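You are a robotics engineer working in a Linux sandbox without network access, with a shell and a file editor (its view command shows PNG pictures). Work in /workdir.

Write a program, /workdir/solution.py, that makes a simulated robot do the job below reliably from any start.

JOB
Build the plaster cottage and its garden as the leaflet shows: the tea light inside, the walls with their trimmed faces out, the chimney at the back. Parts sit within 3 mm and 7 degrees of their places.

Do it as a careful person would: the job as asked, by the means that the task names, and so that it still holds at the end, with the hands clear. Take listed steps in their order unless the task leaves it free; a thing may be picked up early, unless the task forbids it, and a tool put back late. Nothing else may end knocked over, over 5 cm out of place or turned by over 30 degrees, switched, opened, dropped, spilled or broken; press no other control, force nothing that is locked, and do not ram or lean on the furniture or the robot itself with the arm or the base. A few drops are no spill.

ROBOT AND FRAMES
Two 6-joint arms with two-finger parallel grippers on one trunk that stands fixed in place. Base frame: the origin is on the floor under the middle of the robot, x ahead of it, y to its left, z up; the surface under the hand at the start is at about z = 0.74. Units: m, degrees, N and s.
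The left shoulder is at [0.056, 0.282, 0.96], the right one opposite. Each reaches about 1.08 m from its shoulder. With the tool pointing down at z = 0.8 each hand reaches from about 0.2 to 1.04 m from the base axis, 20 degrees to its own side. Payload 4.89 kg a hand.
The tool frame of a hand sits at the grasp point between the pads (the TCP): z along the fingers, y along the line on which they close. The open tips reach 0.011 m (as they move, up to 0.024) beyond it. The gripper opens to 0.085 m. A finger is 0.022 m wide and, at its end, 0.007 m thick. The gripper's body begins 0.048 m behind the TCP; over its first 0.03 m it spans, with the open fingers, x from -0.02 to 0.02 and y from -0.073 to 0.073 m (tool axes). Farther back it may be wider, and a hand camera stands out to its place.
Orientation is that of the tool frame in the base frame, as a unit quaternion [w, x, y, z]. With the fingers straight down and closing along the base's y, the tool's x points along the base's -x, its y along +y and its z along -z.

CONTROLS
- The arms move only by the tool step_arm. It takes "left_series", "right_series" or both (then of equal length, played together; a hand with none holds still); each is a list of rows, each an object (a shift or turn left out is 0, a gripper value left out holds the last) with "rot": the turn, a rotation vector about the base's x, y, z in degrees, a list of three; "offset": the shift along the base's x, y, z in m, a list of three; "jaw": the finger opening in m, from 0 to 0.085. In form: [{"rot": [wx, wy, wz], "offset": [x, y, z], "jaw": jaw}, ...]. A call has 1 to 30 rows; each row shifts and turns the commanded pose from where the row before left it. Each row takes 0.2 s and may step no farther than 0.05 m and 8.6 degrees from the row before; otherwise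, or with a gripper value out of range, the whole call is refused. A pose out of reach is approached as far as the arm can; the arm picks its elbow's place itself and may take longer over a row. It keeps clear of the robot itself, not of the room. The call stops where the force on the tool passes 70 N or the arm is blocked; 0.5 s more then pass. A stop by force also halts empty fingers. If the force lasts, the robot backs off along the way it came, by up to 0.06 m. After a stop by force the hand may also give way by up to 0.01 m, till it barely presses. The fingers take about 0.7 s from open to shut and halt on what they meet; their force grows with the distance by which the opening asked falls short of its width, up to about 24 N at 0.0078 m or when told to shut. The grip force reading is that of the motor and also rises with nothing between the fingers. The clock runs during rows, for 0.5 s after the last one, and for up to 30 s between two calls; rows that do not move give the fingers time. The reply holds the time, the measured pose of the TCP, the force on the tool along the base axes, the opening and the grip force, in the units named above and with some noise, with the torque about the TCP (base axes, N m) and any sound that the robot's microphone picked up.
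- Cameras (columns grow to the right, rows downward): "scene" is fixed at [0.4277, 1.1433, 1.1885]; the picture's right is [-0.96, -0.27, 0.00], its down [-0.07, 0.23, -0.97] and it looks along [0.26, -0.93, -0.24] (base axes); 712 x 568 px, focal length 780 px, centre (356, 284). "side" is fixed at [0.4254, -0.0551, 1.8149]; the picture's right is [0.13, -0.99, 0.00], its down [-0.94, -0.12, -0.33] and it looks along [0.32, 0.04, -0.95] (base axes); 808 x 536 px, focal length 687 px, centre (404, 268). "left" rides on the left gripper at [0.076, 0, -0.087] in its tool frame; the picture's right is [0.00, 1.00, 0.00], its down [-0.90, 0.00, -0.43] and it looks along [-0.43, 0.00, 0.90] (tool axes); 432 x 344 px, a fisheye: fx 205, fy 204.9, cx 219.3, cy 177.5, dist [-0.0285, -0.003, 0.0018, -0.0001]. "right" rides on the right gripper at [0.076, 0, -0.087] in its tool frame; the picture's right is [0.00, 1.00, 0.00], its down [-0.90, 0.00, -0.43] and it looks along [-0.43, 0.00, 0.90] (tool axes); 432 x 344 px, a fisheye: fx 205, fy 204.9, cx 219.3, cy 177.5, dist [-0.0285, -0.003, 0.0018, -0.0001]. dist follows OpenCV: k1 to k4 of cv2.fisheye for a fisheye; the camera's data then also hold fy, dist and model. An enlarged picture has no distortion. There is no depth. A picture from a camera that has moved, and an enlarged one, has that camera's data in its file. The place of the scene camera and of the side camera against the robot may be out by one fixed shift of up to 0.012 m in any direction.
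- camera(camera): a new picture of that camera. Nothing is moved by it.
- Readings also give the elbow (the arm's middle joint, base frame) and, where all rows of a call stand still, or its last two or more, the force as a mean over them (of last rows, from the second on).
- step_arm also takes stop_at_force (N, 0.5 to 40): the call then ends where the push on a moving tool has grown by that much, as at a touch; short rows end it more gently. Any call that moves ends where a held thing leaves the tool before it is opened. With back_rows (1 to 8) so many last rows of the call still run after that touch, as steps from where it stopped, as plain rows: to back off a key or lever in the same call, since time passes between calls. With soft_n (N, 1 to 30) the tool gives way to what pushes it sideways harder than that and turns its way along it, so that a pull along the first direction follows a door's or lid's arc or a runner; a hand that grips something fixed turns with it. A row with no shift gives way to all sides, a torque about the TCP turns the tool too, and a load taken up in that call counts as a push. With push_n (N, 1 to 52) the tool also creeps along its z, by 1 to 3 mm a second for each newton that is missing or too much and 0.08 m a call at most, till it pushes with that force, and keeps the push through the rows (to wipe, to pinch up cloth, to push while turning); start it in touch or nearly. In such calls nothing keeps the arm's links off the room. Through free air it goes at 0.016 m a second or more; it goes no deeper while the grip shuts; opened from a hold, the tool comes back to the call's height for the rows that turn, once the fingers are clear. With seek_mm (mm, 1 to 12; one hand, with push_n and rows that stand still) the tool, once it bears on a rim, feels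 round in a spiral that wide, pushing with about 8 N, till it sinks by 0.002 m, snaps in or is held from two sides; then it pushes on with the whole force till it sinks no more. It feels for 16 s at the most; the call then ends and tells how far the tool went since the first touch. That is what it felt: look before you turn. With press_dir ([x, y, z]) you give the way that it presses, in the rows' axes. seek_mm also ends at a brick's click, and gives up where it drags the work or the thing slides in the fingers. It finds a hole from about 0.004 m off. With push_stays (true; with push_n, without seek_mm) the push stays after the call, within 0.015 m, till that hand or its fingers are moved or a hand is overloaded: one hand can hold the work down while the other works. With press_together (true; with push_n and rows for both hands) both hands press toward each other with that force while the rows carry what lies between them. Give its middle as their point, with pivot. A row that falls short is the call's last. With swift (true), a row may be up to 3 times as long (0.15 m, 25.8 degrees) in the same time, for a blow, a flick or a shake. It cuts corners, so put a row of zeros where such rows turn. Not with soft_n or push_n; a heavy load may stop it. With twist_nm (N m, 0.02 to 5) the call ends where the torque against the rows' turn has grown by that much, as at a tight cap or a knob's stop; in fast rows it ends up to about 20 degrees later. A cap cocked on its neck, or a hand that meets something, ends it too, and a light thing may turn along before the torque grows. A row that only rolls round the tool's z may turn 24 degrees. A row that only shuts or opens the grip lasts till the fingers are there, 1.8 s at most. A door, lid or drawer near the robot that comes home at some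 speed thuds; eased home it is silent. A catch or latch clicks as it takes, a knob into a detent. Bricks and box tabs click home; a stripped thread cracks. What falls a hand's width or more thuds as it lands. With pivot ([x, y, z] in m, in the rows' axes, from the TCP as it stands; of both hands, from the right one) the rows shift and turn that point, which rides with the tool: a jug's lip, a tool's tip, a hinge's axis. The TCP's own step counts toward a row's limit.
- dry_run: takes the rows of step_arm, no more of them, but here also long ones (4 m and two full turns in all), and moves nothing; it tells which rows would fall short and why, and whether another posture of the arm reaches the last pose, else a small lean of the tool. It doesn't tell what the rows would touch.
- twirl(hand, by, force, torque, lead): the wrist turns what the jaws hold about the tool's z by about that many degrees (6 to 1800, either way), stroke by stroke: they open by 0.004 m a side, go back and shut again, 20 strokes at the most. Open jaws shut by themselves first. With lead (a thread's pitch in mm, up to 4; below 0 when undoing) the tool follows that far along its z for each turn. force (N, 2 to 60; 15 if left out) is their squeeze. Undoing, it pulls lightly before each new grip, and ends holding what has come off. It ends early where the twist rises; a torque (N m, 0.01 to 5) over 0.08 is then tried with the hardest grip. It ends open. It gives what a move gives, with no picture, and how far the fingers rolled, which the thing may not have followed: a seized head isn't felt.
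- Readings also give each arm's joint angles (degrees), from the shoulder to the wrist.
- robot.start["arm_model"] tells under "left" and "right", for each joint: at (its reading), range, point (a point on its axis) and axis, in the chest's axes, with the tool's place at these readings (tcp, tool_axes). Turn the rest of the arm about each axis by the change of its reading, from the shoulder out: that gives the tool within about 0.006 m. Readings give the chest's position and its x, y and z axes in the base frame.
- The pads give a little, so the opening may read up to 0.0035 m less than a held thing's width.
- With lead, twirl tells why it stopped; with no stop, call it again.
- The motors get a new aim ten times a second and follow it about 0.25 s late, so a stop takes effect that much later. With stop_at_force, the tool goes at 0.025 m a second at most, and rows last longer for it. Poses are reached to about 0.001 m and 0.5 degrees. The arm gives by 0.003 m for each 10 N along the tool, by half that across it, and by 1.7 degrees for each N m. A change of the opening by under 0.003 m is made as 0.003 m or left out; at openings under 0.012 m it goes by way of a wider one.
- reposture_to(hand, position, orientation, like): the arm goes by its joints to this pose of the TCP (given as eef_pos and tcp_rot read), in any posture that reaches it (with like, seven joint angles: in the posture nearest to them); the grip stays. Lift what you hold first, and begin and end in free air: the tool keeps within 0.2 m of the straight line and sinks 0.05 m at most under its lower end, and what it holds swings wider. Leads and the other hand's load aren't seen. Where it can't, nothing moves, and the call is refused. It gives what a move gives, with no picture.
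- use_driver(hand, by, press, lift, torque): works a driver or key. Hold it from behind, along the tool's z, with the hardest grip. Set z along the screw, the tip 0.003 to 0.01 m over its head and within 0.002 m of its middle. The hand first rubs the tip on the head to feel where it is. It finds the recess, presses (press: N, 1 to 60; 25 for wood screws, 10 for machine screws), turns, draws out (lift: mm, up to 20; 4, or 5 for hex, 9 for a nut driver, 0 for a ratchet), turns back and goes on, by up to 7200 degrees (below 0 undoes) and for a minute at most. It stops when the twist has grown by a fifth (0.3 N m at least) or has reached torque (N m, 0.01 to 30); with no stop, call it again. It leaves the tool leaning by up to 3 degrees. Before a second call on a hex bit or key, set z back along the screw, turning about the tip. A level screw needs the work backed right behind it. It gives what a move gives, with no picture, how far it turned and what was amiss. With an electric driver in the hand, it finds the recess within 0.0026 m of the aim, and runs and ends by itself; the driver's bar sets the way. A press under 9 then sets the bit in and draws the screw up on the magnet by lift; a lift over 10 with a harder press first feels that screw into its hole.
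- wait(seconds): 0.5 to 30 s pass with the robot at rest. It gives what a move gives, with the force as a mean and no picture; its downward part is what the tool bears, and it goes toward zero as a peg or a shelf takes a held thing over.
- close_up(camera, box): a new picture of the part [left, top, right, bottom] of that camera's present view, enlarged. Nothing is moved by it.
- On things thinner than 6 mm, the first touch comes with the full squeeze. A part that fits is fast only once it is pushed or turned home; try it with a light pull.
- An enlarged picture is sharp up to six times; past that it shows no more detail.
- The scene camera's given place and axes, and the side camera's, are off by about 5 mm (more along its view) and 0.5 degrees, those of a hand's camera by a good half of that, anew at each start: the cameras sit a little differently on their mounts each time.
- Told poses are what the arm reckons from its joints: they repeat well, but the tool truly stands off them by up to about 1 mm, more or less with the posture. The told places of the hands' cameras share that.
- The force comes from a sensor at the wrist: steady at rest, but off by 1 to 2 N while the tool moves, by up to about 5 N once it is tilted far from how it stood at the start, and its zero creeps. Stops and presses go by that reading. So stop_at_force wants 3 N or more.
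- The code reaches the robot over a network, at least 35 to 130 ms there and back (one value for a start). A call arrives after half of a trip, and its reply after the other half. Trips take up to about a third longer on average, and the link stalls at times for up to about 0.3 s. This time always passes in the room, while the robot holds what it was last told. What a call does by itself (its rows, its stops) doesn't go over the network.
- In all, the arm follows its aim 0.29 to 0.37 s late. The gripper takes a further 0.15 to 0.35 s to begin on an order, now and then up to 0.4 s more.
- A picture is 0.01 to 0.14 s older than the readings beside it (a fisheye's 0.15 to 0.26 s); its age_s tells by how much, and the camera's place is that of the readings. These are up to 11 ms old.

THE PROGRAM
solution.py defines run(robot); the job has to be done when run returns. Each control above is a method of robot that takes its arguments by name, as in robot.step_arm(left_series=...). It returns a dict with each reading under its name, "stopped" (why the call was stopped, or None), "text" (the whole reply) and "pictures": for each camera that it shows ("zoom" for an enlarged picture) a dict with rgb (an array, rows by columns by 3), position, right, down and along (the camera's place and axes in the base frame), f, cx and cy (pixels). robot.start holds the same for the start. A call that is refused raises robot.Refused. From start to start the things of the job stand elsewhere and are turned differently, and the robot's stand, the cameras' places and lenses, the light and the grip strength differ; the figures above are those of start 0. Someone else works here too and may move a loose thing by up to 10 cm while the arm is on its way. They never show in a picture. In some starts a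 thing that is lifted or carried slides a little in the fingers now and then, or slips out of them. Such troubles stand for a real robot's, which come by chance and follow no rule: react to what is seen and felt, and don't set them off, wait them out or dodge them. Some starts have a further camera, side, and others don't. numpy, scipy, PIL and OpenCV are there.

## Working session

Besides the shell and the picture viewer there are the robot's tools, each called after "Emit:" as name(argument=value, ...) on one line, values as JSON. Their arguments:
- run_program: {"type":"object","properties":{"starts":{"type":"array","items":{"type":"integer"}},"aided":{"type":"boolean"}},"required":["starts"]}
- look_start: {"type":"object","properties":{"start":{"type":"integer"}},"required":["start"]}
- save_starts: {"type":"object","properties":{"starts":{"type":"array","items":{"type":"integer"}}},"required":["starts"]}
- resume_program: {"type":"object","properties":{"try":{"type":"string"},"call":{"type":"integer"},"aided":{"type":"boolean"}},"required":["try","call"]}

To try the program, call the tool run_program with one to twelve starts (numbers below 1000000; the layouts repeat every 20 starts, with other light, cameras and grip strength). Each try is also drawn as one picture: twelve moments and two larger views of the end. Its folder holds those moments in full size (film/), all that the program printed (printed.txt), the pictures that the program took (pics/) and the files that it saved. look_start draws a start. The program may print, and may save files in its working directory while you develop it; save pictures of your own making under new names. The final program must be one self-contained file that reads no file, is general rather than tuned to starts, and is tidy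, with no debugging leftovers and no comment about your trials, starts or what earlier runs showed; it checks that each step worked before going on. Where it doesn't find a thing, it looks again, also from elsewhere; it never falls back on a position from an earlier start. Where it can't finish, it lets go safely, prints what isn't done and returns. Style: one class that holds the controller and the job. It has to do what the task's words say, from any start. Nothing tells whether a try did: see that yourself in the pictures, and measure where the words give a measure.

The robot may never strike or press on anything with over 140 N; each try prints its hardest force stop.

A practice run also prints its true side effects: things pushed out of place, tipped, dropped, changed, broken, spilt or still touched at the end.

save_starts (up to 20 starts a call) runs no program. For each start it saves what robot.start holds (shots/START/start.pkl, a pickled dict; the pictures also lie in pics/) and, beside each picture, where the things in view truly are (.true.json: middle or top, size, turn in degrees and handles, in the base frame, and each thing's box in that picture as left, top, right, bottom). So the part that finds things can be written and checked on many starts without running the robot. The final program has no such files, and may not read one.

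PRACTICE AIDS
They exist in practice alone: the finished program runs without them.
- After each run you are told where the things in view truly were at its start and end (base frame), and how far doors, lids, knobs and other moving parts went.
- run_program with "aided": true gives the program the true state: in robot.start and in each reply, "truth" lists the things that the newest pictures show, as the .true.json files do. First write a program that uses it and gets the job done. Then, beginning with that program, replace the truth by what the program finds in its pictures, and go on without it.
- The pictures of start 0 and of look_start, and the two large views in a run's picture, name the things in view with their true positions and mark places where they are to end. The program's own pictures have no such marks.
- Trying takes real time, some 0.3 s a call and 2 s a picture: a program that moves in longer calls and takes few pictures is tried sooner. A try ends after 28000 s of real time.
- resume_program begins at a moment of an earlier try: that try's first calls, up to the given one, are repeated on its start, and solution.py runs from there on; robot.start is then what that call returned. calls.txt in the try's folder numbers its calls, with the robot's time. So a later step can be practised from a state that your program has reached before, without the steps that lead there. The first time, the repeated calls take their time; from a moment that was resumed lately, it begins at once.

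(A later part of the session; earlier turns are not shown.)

```bash
cd /workdir && wc -l src/*.py && cat mk.sh && cat src/i_look.py
```

```text
   205 src/a_geom.py
   197 src/b_models.py
   327 src/c_vision.py
   210 src/d_find.py
   100 src/e_arm.py
   139 src/f_plan.py
   228 src/h_robot.py
   235 src/i_look.py
   296 src/j_job.py
  1937 total
#!/bin/bash
cd /workdir; cat src/[a-y]_*.py $1 > solution.py; python3 -c "import solution" && wc -l solution.py

    # ------------------------------------------------------------ looking

    def picture(self, points=None):
        """A new view; enlarged to frame the points, if any are given."""
        name, lens = self.hand.name, self.hand.lens
        if points is None:
            picture = self.robot.camera(camera=name)["pictures"][name]
        else:
            lens.camera = self.tool() @ self.hand.seat @ self.hand.mount
            pixels = np.clip(project(lens, points), 0, lens.size)
            low, high = pixels.min(axis=0), pixels.max(axis=0)
            half = np.clip((high - low).max() / 2, 36, 140)
            middle = np.clip((low + high) / 2, half, lens.size - half)
            frame = np.rint(np.r_[middle - half, middle + half]).astype(int).tolist()
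            picture = self.robot.close_up(camera=name, box=frame)["pictures"]["zoom"]
        view = make_view(picture, self.hand.mount, self.hand.balance)
        view.tool = view.told @ invert(self.hand.seat)
        view.fingers = (view.tool, gripper(self.gap()).solid, 2 * MM)
        if self.load:
            self.settle(self.load.part, view.tool @ self.load.held)
        return view

    @staticmethod
    def bearing(name, point):
        out = point - SHOULDERS[name]
        return np.arctan2(out[1], out[0])

    def station(self, name, target, yaws, tilts, distances, thing=None):
        """The easiest pose from which a hand's camera is aimed at the target, with little of the thing hidden; or None.

        The yaws count from the arm's bearing. A loose panel is better seen by its face than edge on.
        """
        choices = product(self.bearing(name, target) + np.radians(yaws), np.radians(tilts), distances)
        tools = np.array([aimed_at(target, *choice) for choice in choices])
        costs = strain(name, tools)
        for k in np.flatnonzero(np.isfinite(costs)) if thing else ():
            eye = carry(tools[k], CAMERA_PLACE)
            costs[k] += 8 * hidden(eye, carry(thing.pose, thing.shape.points[::8]), self.blockers(thing)).mean()
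            if thing.kind in PANELS and thing.support is None and abs(unit(eye - target) @ thing.pose[:3, 1]) < 0.35:
                costs[k] += 5
        skin, obstacles = self.cargo() if self.load else gripper(WIDEST).skin, self.obstacles()
        for k in np.argsort(costs, kind="stable")[:np.isfinite(costs).sum()]:
            if room_for(name, tools[k], skin, obstacles) > 0.02:
                return tools[k]
        return None

    def visit(self, target, tilts, distances, thing=None):
        """Aims the camera at the target, with the other hand if this one can't; False if neither can."""
        for name in sorted(HANDS, key=lambda name: name != self.hand.name)[:1 if self.load else 2]:
            tool = self.station(name, target, (0, 25, -25, 50, -50, 80, -80), tilts, distances, thing)
            if tool is not None:
                self.use(name)
                if not self.load:
                    self.hand.opening = WIDEST
                self.travel(tool)
                return True
        return False

    def tour(self, target, points, stations):
        """Views of the points from those of the stations (yaws, tilts, distance) that the working hand can take."""
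        views = []
        for yaws, tilts, distance in stations:
            tool = self.station(self.hand.name, target, yaws, tilts, (distance, distance + 0.04))
            if tool is not None:
                self.travel(tool)
                views.append(self.picture(points))
        return views

    def calibrate(self, thing):
        """Finds how the working hand's camera truly sits, from several views of a thing; returns the last view."""
        target = carry(thing.pose, UP * PLATE * MM)
        square = wrap(heading(thing.pose) + np.pi / 2 - self.bearing(self.hand.name, target), np.pi) / DEG
        views = self.tour(target, carry(thing.pose, np.vstack([thing.shape.corners * 1.1, (0, 0, 0.1)])),
                          [((-80, -60), (16, 28), 0.24), ((0,), (16, 28), 0.38), ((80, 60), (16, 28), 0.24),
                           ((square, square / 2), (36, 44), 0.29)])
        mount, frame = calibrate(views, thing.shape, thing.pose, self.hand.mount, TABLE, self.blockers(thing))
        for view in views:
            view.camera = view.told @ mount
        checks = [fit([view], thing.shape, frame, [MM, MM, 0, 0, 0, DEG / 3], self.blockers(thing)) for view in views]
        if sum(found.share > 0.6 for found in checks) < 3:
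            raise self.miss(thing)
        self.hand.mount, self.hand.calibrated = mount, True
        self.settle(thing, upright(*frame[:2, 3], TABLE, heading(frame)))
        return views[-1]

    def unexplained(self, view, point, thing):
        """Whether a patch of colour at this point may be the thing, given the others that are known."""
        others = [other for other in self.things if other is not thing and self.known(other)]
        foot = np.array([[*point[:2], TABLE + 5 * MM]])
        return (0.4 < point[0] < 1.3 and self.wall < point[1] < 0.42
                and clearance(foot, [piece for other in others for piece in other.obstacles], 0.02) > 8 * MM
                and unhidden(view, point[None], [(other.pose, other.shape.solid, 0) for other in others])[0])

    def sighting(self, view, thing):
        """The best sign in the view of a lost thing that stands on the table, or None."""
        riders = [(invert(thing.pose) @ other.pose, other.shape.solid, 4 * MM) for other in self.riders(thing)]
        results = search(view, thing.kind, TABLE, self.blockers(), riders,
                         lambda point: self.unexplained(view, point, thing))
        for found in results:
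            found.merit *= min(1.0, found.whole / (0.5 if thing.kind in FURNISHINGS else 0.95)) ** 2
            if thing is self.rack and thing.pose is not None and found.pose[:3, 0] @ thing.pose[:3, 0] < 0:
                found.pose = found.pose @ upright(0, 0, 0, np.pi)
        return max(results, key=lambda found: found.merit, default=None)

    def scout(self, point, things):
        """Looks down at a point for those of the things that are lost; returns the signs of them that aren't sure."""
        lost = [thing for thing in things if thing.lost]
        point = np.array([point[0], max(point[1], self.wall + 0.13), TABLE])
        if lost and not self.load:
            self.use("left" if point[1] > 0.1 else "right")
        if not lost or not self.visit(point, (8, 16, 24, 32, 40, 48), (0.45,)):
            return []
        views, signs = {}, []
        for thing in lost:
            wide = thing.kind in FURNISHINGS
            if wide not in views:
                views[wide] = self.picture(None if wide else post(oval(*point[:2], TILE_RADIUS), [TABLE + 0.02]))
            found = self.sighting(views[wide], thing)
            if not found or found.merit <= LIKELY:
                continue
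            if found.merit > SURE and (thing is self.leaflet or length(found.pose[:3, 3] - point) < 1.2 * TILE_RADIUS):
                self.settle(thing, found.pose)
            else:
                signs.append((found, thing, views[wide]))
        return signs

    def look_for(self, things):
        """Searches the table tile by tile, from where the things were last seen; each unsure sign gets its own look."""
        last_seen = [thing.pose[:2, 3] for thing in things if thing.lost and thing.pose is not None]
        doubtful = []
        for point in last_seen + sorted(TILES, key=lambda tile: length(tile - last_seen[0]) if last_seen else 0):
            for sign in self.scout(point, things):
                doubtful += [sign, *self.scout(sign[0].pose[:2, 3], [sign[1]])]
        for found, thing, view in sorted(doubtful, key=lambda sign: -sign[0].merit):
            if thing.lost and self.unexplained(view, carry(found.pose, thing.shape.middle), thing):
                self.settle(thing, found.pose)

    def locate(self, part, point):
        """The best fit of a lost part, however it may lie, to views of a point from three sides; None with no view."""
        centre = np.array([point[0], max(point[1], self.wall + 0.1), TABLE])
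        if not self.load:
            self.use("left" if centre[1] > 0.05 else "right")
        if not self.visit(centre, (8, 16, 24, 32, 40), (0.4,)):
            return None
        views = [self.picture(post(oval(*centre[:2], HUNT_RADIUS + part.shape.radius), [TABLE + 0.02]))]
        for thing in (self.base, self.rack):
            if length(thing.pose[:3, 3] - centre) < HUNT_RADIUS and not self.confirm(views[0], thing, 8 * MM, 8 * DEG):
                raise self.miss(thing)
        frames = likely_poses(views[0], part.kind, centre, self.blockers()) + [part.pose] * (part.pose is not None)
        views += self.tour(centre, post(oval(*centre[:2], HUNT_RADIUS + part.shape.radius / 2), [TABLE + 0.02]),
                           [((-80, -60, -40), (28, 36, 44), 0.3), ((80, 60, 40), (28, 36, 44), 0.3)])
        return hunt(views, part.kind, frames + self.snags(part, centre), self.blockers())

    def track_down(self, part):
        """Looks ever farther from where a part was last seen; a doubtful find counts only if there is no better."""
        last_seen = part.pose[:2, 3] if part.pose is not None else np.array(TILES[0])
        grid = box(np.arange(0.6, 1.05, 0.2), np.arange(-0.65, 0.4, 0.2), [0])[:, :2]
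        finds = []
        for point in [last_seen, *sorted(grid, key=lambda point: length(point - last_seen))]:
            found = self.locate(part, point)
            if found and found.merit > LIKELY:
                finds = [found]
                break
            if found and found.merit > LIKELY / 2:
                finds.append(found)
        if not finds:
            raise RuntimeError(f"the {part.kind} can't be found")
        best = max(finds, key=lambda found: found.merit / (0.5 + length(found.pose[:2, 3] - last_seen)))
        self.settle(part, squared_up(part.kind, best.pose, TABLE))
        part.hunted = True

    def find_wall(self):
        if self.visit(np.array([*TILES[0], TABLE]), (8, 16), (0.45,)):
            end = table_end(self.picture(), TABLE)
            if end is not None:
                self.wall = min(self.wall, end - 0.02)

    def survey(self):
        """Finds whatever is lost or not yet known, and calibrates each hand's camera once."""
        right, left = (self.hands[name] for name in HANDS)
        if not right.calibrated:
            self.use("right")
            self.find_wall()
        self.look_for([self.base, self.rack] + [self.leaflet] * (not right.calibrated))
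        if self.base.lost or self.rack.lost:
            raise RuntimeError("the base or the rack can't be found")
        if not left.calibrated and not any(thing.support is self.rack for thing in self.things):
            for _, x, y in RACK_SLOTS:
                self.add("door gable", self.rack.pose @ upright(x * MM, y * MM, FLOOR * MM), self.rack)
        if not right.calibrated:
            self.use("right")
            self.calibrate(self.base)
        self.look_for([thing for thing in self.things if thing.pose is None and thing is not self.leaflet])
        if not left.calibrated:
            self.use("left")
            view = self.calibrate(self.rack)
            self.things = [thing for thing in self.things if thing.support is not self.rack]
            frame, panels = rack_contents(view, self.rack.pose, self.blockers())
            self.settle(self.rack, frame)
            for kind, found in panels:
                self.add(kind, found.pose, self.rack)
                if found.merit < LIKELY:
                    self.miss(self.things[-1])
        for part in self.things:
            if part.lost and part is not self.leaflet:
                self.track_down(part)

    def confirm(self, view, thing, shift, turn, least=0.4):
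        """Renews a thing's pose from the view; False if that share of its edges, or a part's colours, aren't there.

        The base and the rack stand on the table, so they also show the camera's true height.
        """
        rise = 4 * MM * (thing.kind in FURNISHINGS)
        found = judge(view, thing.kind, thing.pose, shift, turn, self.blockers(thing), rise)
        there = (found.share > least and length(found.change[:2]) < 1.6 * shift
                 and (found.merit > LIKELY or least < SURE))
        if there:
            view.camera = shifted(view.camera, -UP * found.change[2])
            self.settle(thing, shifted(found.pose, -UP * found.change[2]))
        return there

    def inspect(self, part, tilts, least=SURE):
        """Renews a part's pose from close by, and that of the base or rack that it stands on."""
        lost, play = part, (2.5 * MM, 4 * DEG) if part.support else (8 * MM, 8 * DEG)
        for tilts in (tilts, FROM_ELSEWHERE):
            middle = carry(part.pose, part.shape.middle)
            if self.visit(middle, tilts, np.array([0.16, 0.2, 0.25]) + part.shape.radius, part):
                reach = part.shape.radius + (0.05 if part.support else 0.015)
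                view = self.picture(middle + box(*[(-reach * 0.7, reach * 0.7)] * 3))
                lost = part.support if part.support and not self.confirm(view, part.support, 8 * MM, 3 * DEG) else part
                if lost is part and self.confirm(view, part, *play, least):
                    return
        raise self.miss(lost)
```

```bash
cd /workdir && cat src/d_find.py && cat dev.py
```

```text
# ---------------------------------------------------------------- finding things

# What gives each kind away: a colour, its height (mm) and the least and most area of its patch (mm squared).
CLUES = {"base": ("green", 16, 9000, 60000), "rack": ("wood", 25, 9000, 80000), "leaflet": ("red", 52, 600, 4000),
         "roof": ("red", 40, 3000, 22000), "tree": ("leaf", 42, 400, 2400), "toadstool": ("red", 30, 300, 1500),
         "frog": ("lime", 8, 250, 1500), "light": ("amber", 26, 8, 250), "chimney": ("dark", 25, 30, 400)}
# The least turn after which a kind looks the same again; 0 for round ones.
PERIODS = {"light": 0, "tree": 0, "toadstool": 0, "chimney": 90 * DEG, "rack": 180 * DEG}
PANELS = ("door gable", "heart gable", "wall", "fence")
STANDING, LEANING = 5 * DEG, 19 * DEG
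# The tilts (degrees, about its x) at which a kind lies on its side, and others at which it may come to rest.
PANEL_TILTS = ((90, -90), (0, 15, -15, 35, -35, 55, -55, 72, -72, 105, -105))
TILTS = {**dict.fromkeys(PANELS, PANEL_TILTS),
         "roof": ((), (0, 15, -15)), "chimney": ((85,), (0, 45, 180)), "light": ((90,), (0, 25)),
         "tree": ((93,), (0, 25, 70, 115)), "toadstool": ((76,), (0, 25, 50, 105, 180)),
         "frog": ((), (0, 25, -25, 180))}
# The slants (degrees, in its own plane) at which a panel may stick in a slot.
SLANTS = (0, 13, -13, 28, -28)


def period(kind):
    return PERIODS.get(kind, 360 * DEG)


def patches(view, colour, height, least, most):
    """Where patches of the colour with a fitting area lie, taken to be at that height."""
    mask = (colour_mask(view, colour) > 0.5).astype(np.uint8)
    _, _, figures, middles = cv2.connectedComponentsWithStats(mask)
    corners = on_level(view, middles[1:, None] + [(0, 0), (1, 0), (0, 1)], height)
    slant = np.abs(rays(view, middles[1:])[:, 2])
    areas = figures[1:, 4] * length(np.cross(corners[:, 1] - corners[:, 0], corners[:, 2] - corners[:, 0])) * slant
    return corners[(areas > least) & (areas < most) & (slant > 0.3), 0]


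def scan(view, marks, anchor, point, yaws, reach):
    """For each yaw the upright pose with the best colours that has the shape's anchor near the point; best first."""
    frames = np.array([shifted(upright(0, 0, 0, yaw) @ pose(-anchor), point) for yaw in yaws])
    for scope in (reach, reach / 3):
        steps = np.linspace(-scope, scope, 7)
        offsets = box(steps, steps, [0])
        tried = np.repeat(frames[:, None], len(offsets), axis=1)
        tried[..., :3, 3] += offsets
        hits, seen = colour_tally(view, marks, tried.reshape(-1, 4, 4))
        scores = ((hits + 0.25) / (seen + 0.5)).mean(axis=0).reshape(len(frames), -1)
        weights = np.exp((scores - scores.max(axis=1, keepdims=True)) / 0.01)
        frames[:, :3, 3] += weights @ offsets / weights.sum(axis=1, keepdims=True)
    best = scores.max(axis=1)
    return [frames[k] for k in np.argsort(-best) if best[k] > max(0.5, best.max() - 0.1)]


def rate(views, shape, found, blockers, unseen=0.6):
    """Adds to a fit its merit (0 to 1, edges and colours together) and the part of the shape that is in plain sight.

    unseen stands in for the colours where none of them faces a camera.
    """
    hits, seen = np.sum([colour_tally(view, shape.marks, [found.pose], blockers) for view in views], axis=0)
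    scores = ((hits + 0.25) / (seen + 0.5))[seen >= 3] if seen.max() >= 3 else np.array([unseen])
    found.merit = found.share * (scores.mean() + scores.min()) / 2
    found.whole = np.mean([unhidden(view, carry(found.pose, shape.points[::3]), blockers) for view in views])
    return found


def judge(view, kind, frame, shift, turn, blockers, rise=0.0):
    """Fits and rates a thing that may have slid and turned on its level, and may seem off that level by the rise."""
    spans = [shift, shift, rise, 0, 0, turn if period(kind) or tilt_of(frame) > STANDING else 0]
    return rate([view], SHAPES[kind], fit([view], SHAPES[kind], frame, spans, blockers), blockers)


def search(view, kind, table, blockers, riders, wanted):
    """Things of this kind that stand on the table in the view, best first.

    riders are blockers that stand on the thing, in its axes; wanted tells where to consider it.
    """
    colour, height, least, most = CLUES[kind]
    shape, results = SHAPES[kind], []
    anchor = np.array([0.125, 0.03, height * MM] if kind == "leaflet" else [0, 0, height * MM])
    step = 30 * DEG if shape.radius < 0.1 else 15 * DEG
    yaws = np.arange(0, period(kind) or step, step)
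    marks = {name: rows[~hidden(UP / 2, rows[:, :3], riders)] for name, rows in shape.marks.items()
             if kind != "roof" or name == colour}
    for point in filter(wanted, patches(view, colour, table + height * MM, least * MM ** 2, most * MM ** 2)):
        frames = scan(view, marks, anchor, point, yaws, min(shape.radius / 3, 0.045))
        tries = [judge(view, kind, frame, min(shape.radius / 5, 0.02), step * 0.7,
                       blockers + [(frame @ seat, *rest) for seat, *rest in riders]) for frame in frames[:8]]
        results += sorted(tries, key=lambda found: -found.merit)[:1]
    return sorted(results, key=lambda found: -found.merit)


def rack_contents(view, frame, blockers):
    """The rack's pose, turned the right way round, and the kind and fit of the panel in each slot."""
    options = []
    for rack, gables in product((frame, frame @ upright(0, 0, 0, np.pi)), permutations(("door gable", "heart gable"))):
        kinds = (*gables, "wall", "wall", "fence", "fence")
        slots = [rack @ upright(x * MM, y * MM, FLOOR * MM) for _, x, y in RACK_SLOTS]
        panels = []
        for k, (kind, slot) in enumerate(zip(kinds, slots)):
            others = [(slots[j], SHAPES[kinds[j]].solid, 2 * MM) for j in range(len(slots)) if j != k]
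            tries = [judge(view, kind, slot @ upright(0, 0, 0, yaw), 2 * MM, 2 * DEG, blockers + others)
                     for yaw in ((0,) if kind == "fence" else (0, np.pi))]
            panels.append((kind, max(tries, key=lambda found: found.merit)))
        options.append((sum(found.merit for _, found in panels), rack, panels))
    return max(options, key=lambda option: option[0])[1:]


def table_end(view, table):
    """The y of the straight dark step where the table ends on the right, or None."""
    ys = np.arange(-0.45, -1.1, -0.003)
    points = box(np.linspace(0.66, 1.16, 40), ys, [table])
    brightness = np.log(read(view.rgb, project(view, points).reshape(40, -1, 2)).mean(axis=2) + 10)
    seen = unhidden(view, points, ()).reshape(40, -1)
    steps = np.median((brightness[:, :-4] - brightness[:, 4:]) * (seen[:, :-4] & seen[:, 4:]), axis=0)
    return ys[steps.argmax() + 2] if steps.max() > 0.06 else None


# ---------------------------------------------------------------- finding a part that has fallen

HUNT_RADIUS, HUNT_PIXEL, HUNT_BORDER, DIRECTIONS = 0.12, 1.2 * MM, 56, 8


def tipped(kind, tilt):
    """The pose of a part that rests on the origin, tilted by so many degrees."""
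    frame = pose(turn=(tilt * DEG, 0, 0))
    return shifted(frame, -np.r_[carry(frame, SHAPES[kind].middle)[:2], carry(frame, SHAPES[kind].corners)[:, 2].min()])


def plumb_view(view, centre):
    """The view as a camera in the same place would take it straight down, framing the hunt round the centre."""
    half, offset = round(HUNT_RADIUS / HUNT_PIXEL) + HUNT_BORDER, (view.camera[:3, 3] - centre) / HUNT_PIXEL
    steps = np.arange(-half, half + 1) * HUNT_PIXEL
    rgb = read(view.rgb, project(view, centre + steps[:, None, None] * X + steps[None, :, None] * Y))
    plumb = make_view({"rgb": rgb, "position": view.camera[:3, 3], "right": Y, "down": X, "along": -UP, "f": offset[2],
                       "cx": half + 0.5 + offset[1], "cy": half + 0.5 + offset[0]}, np.eye(4), 1)
    plumb.fingers = view.fingers
    return plumb


def edge_map(view, angle):
    """From 0 to 1, how near each pixel lies to an edge whose normal has this angle."""
    dx, dy = view.slopes
    across, along = length(dx * np.cos(angle) + dy * np.sin(angle)), length(dy * np.cos(angle) - dx * np.sin(angle))
    strength = np.maximum(across - 2 * view.grain, 0) / (across + 3 * view.grain) * (across > 2.5 * along)
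    return cv2.GaussianBlur(cv2.dilate(strength, np.ones((3, 3))), (0, 0), 1.2)


def likely_poses(view, kind, centre, blockers, count=24):
    """Distinct poses round the centre, of any tilt, at which a part would give the view's edges and colours."""
    shape, view = SHAPES[kind], plumb_view(view, centre + UP * 0.02)
    pixels = np.dstack(np.meshgrid(*map(np.arange, view.size))).reshape(-1, 2)
    free = unhidden(view, on_level(view, pixels, centre[2] + 0.02), blockers).reshape(view.size)
    maps = [edge_map(view, k * np.pi / DIRECTIONS) for k in range(DIRECTIONS)]
    maps += [colour_mask(view, colour) for colour in shape.marks]
    span = len(free) - 2 * HUNT_BORDER
    windows = sliding_window_view(np.float32(maps) * free, (span, span), axis=(1, 2))[..., ::2, ::2]

    def response(layers, pixels):
        columns, rows = np.clip(np.rint(pixels).astype(int) - span // 2, 0, 2 * HUNT_BORDER).T
        return windows[layers, rows, columns].mean(axis=0)

    tries = []
    for tilt in sum(TILTS[kind], ()):
        for yaw in np.arange(0, (2 * np.pi if tilt % 180 else period(kind)) or DEG, 5 * MM / shape.radius):
            frame = upright(*centre + UP * FLOOR * MM, yaw) @ tipped(kind, tilt)
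            _, pixels, normals = visible_edges(view, shape, frame, ())
            every = slice(0, None, len(pixels) // 100 + 1)
            layers = np.rint(np.arctan2(normals[:, 1], normals[:, 0]) * DIRECTIONS / np.pi).astype(int) % DIRECTIONS
            scores = response(layers[every], pixels[every])
            for layer, marks in enumerate(shape.marks.values(), DIRECTIONS):
                points = carry(frame, marks[:, :3])
                facing = (unit(view.camera[:3, 3] - points) * (marks[:, 3:] @ frame[:3, :3].T)).sum(axis=1) > 0.3
                scores *= 0.5 + 0.5 * response(layer, project(view, points[facing][:30])) if facing.any() else 0.9
            row, column = np.unravel_index(scores.argmax(), scores.shape)
            middle = carry(frame, shape.middle)
            found = on_level(view, project(view, middle) + 2 * np.array([column, row]) - span // 2, middle[2])
            tries.append((scores.max(), shifted(frame, found - middle)))
    chosen = []
    for _, frame in sorted(tries, key=lambda entry: -entry[0]):
        corners = carry(frame, shape.corners)
        apart = (length(corners - carry(other, shape.corners)).mean() > shape.radius / 5 for other in chosen)
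        if len(chosen) < count and all(apart):
            chosen.append(frame)
    return chosen


def hunt(views, kind, frames, blockers):
    """The best fit to all the views of a part that is free to shift and turn from any of these poses."""
    shape, results = SHAPES[kind], []
    for frame in frames:
        middle = carry(frame, shape.middle)
        ray = unit(views[0].camera[:3, 3] - middle)
        along_ray = pose(middle, np.cross(UP, ray))
        frame = fit(views, shape, frame, [2 * MM, 2 * MM, 14 * MM, 0, 0, 0], blockers, along_ray).pose
        spans = [3 * MM] * 3 + [12 * DEG, 12 * DEG, 12 * DEG * bool(period(kind))]
        found = rate(views, shape, fit(views, shape, frame, spans, blockers, frame @ pose(shape.middle)), blockers, 0.2)
        found.merit *= found.share * min(1.0, found.whole / 0.7)
        results.append(found)
    return max(results, key=lambda found: found.merit)


def squared_up(kind, frame, table):
    """A fitted pose with its x made level where symmetry allows, and plumb on a known level where it nearly is."""
    if tilt_of(frame) > STANDING:
        turns = np.arange(0, 2 * np.pi, period(kind) or DEG / 2)
        return min((frame @ upright(0, 0, 0, turn) for turn in turns), key=lambda turned: -turned[2, 1])
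    levels = table + np.array([0, PLATE, *(place[3] for place in PLACES.values() if place[0] == kind)]) * MM
    level = levels[np.abs(levels - frame[2, 3]).argmin()]
    middle = carry(frame, SHAPES[kind].middle)
    height = level if abs(level - frame[2, 3]) < 3 * MM else frame[2, 3]
    return upright(*middle[:2], height, heading(frame)) @ pose(-SHAPES[kind].middle * (X + Y))
import glob,pickle,time,importlib,sys,os
os.chdir('/workdir')
open(f'tmp/c{os.getpid()}','w').write(''.join(open(f).read() for f in sorted(glob.glob('src/[a-y]_*.py')))); os.replace(f'tmp/c{os.getpid()}','cottage.py')
from cottage import *
np.set_printoptions(precision=2,suppress=True,linewidth=180)
def load(f):
    p=pickle.load(open(f,'rb'))
    if 'rgb' in p and p['rgb'].ndim<3: p['rgb']=cv2.imdecode(p['rgb'],1)
    return p
def overlay(view,shape,T,blockers=(),k=2):
    im=cv2.resize(np.clip(view.rgb,0,255).astype(np.uint8),None,fx=k,fy=k,interpolation=cv2.INTER_CUBIC)
    P,px,n=visible_edges(view,shape,T,blockers)
    if len(P):
      t,w=nearest_peaks(*edge_peaks(view,px,n,4),np.zeros(len(P)),1.5)
      for (u,v),ww in zip(px,w): cv2.circle(im,(int(((u+.5)*k-.5)*16),int(((v+.5)*k-.5)*16)),16,(0,255,255) if ww>.25 else (255,0,255),-1,cv2.LINE_AA,4)
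    return im
def show(ims,cols,w=None,name='m.png'):
    if w: ims=[cv2.resize(i,(w,w*i.shape[0]//i.shape[1]),interpolation=cv2.INTER_AREA) for i in ims]
    H=max(i.shape[0] for i in ims); W=max(i.shape[1] for i in ims); ims=[np.pad(i,((0,H-i.shape[0]),(0,W-i.shape[1]),(0,0))) for i in ims]
    while len(ims)%cols: ims.append(ims[0]*0)
    cv2.imwrite(name,np.vstack([np.hstack(ims[r:r+cols]) for r in range(0,len(ims),cols)])[...,::-1])
def desc(T): return np.r_[T[:3,3]*1000,np.cross(UP,T[:3,2])[:2]/DEG,heading(T)/DEG]
def view_of(f,mount=None):
    p=load(f); v=make_view(p,p['mount'] if mount is None else mount,p['balance']); v.tool=p['tool']; v.fingers=(v.tool,gripper(p['jaw']).solid,2*MM); v.p=p; v.f=f; return v
def rgb8(v): return np.clip(v.rgb,0,255).astype(np.uint8)
def label(im,t):
    im=np.ascontiguousarray(im); cv2.putText(im,t,(3,14),0,0.5,(0,0,0),3); cv2.putText(im,t,(3,14),0,0.5,(255,255,0),1); return im
NAMES={'garden base':'base','panel rack':'rack','door gable':'door gable','heart gable':'heart gable','window wall':'wall','picket fence':'fence','cottage roof':'roof','chimney':'chimney','battery tea light':'light','garden tree':'tree','toadstool':'toadstool','pond frog':'frog','leaflet':'leaflet'}
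def true_pose(t):
    k=NAMES[t['name']]; T=upright(*t['centre'],t['yaw']*DEG)
    mid=np.array([0,0.0965,0.1325]) if k=='leaflet' else SHAPES[k].middle
    T=T@pose(-mid); T[2,3]=t['foot_top_z'][0]; return k,T
def true_things(i):
    from truths import truth
    seen=truth(i%20)
    for f in glob.glob(f'runs/0??_start{i%20+20}/v00[19].pkl')[:2]: seen=seen+(load(f)['truth'] or [])
    out=[]
    for t in seen:
        if t['name'] in NAMES:
            k,T=true_pose(t)
            if not any(k==a and length(T[:3,3]-B[:3,3])<.005 for a,B in out): out.append((k,T))
    return out
STARTS=(20,21,22,23,25,26,30,31,32,33,34,37)
def chart(Y,w=950,h=300,title=''):
    Y=np.asarray(Y,float).reshape(len(Y),-1); im=np.full((h,w,3),255,np.uint8); m=np.abs(Y).max()*1.05
    f=lambda i,y:(int(40+i*(w-50)/len(Y)),int(h/2-y/m*h/2))
    st=10**np.floor(np.log10(m)); st=st/2 if m/st<3 else st
    for y in np.arange(-np.floor(m/st)*st,m,st): cv2.line(im,f(0,y),f(len(Y),y),(210,210,210)); cv2.putText(im,'%.2g'%round(y,6),(0,f(0,y)[1]+4),0,.4,(0,0,0))
    for k,col in zip(range(Y.shape[1]),[(255,0,0),(0,160,0),(0,0,255),(200,150,0),(200,0,200),(0,180,180)]):
        for i in range(len(Y)):
            cv2.circle(im,f(i,Y[i,k]),2,col,-1)
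            if i: cv2.line(im,f(i-1,Y[i-1,k]),f(i,Y[i,k]),col,1,cv2.LINE_AA)
    cv2.putText(im,title,(50,14),0,.5,(0,0,0)); return im
class Fake:
    class Refused(Exception): pass
def builder_of(f,hand='right'):
    p=load(f); b=CottageBuilder.__new__(CottageBuilder); b.load=None; b.things=[]; b.wall=p['wall']; b.table=Record(pose=upright(0,0,TABLE),place=None,front=np.inf)
    b.hand=Record(name=hand,opening=WIDEST,aim=p['tool'])
    for k,T,place in p['things']:
        b.add(k,T); b.things[-1].place=place
    b.leaflet,b.base,b.rack=[next((t for t in b.things if t.kind==k),None) for k in ('leaflet','base','rack')]
    return b
```

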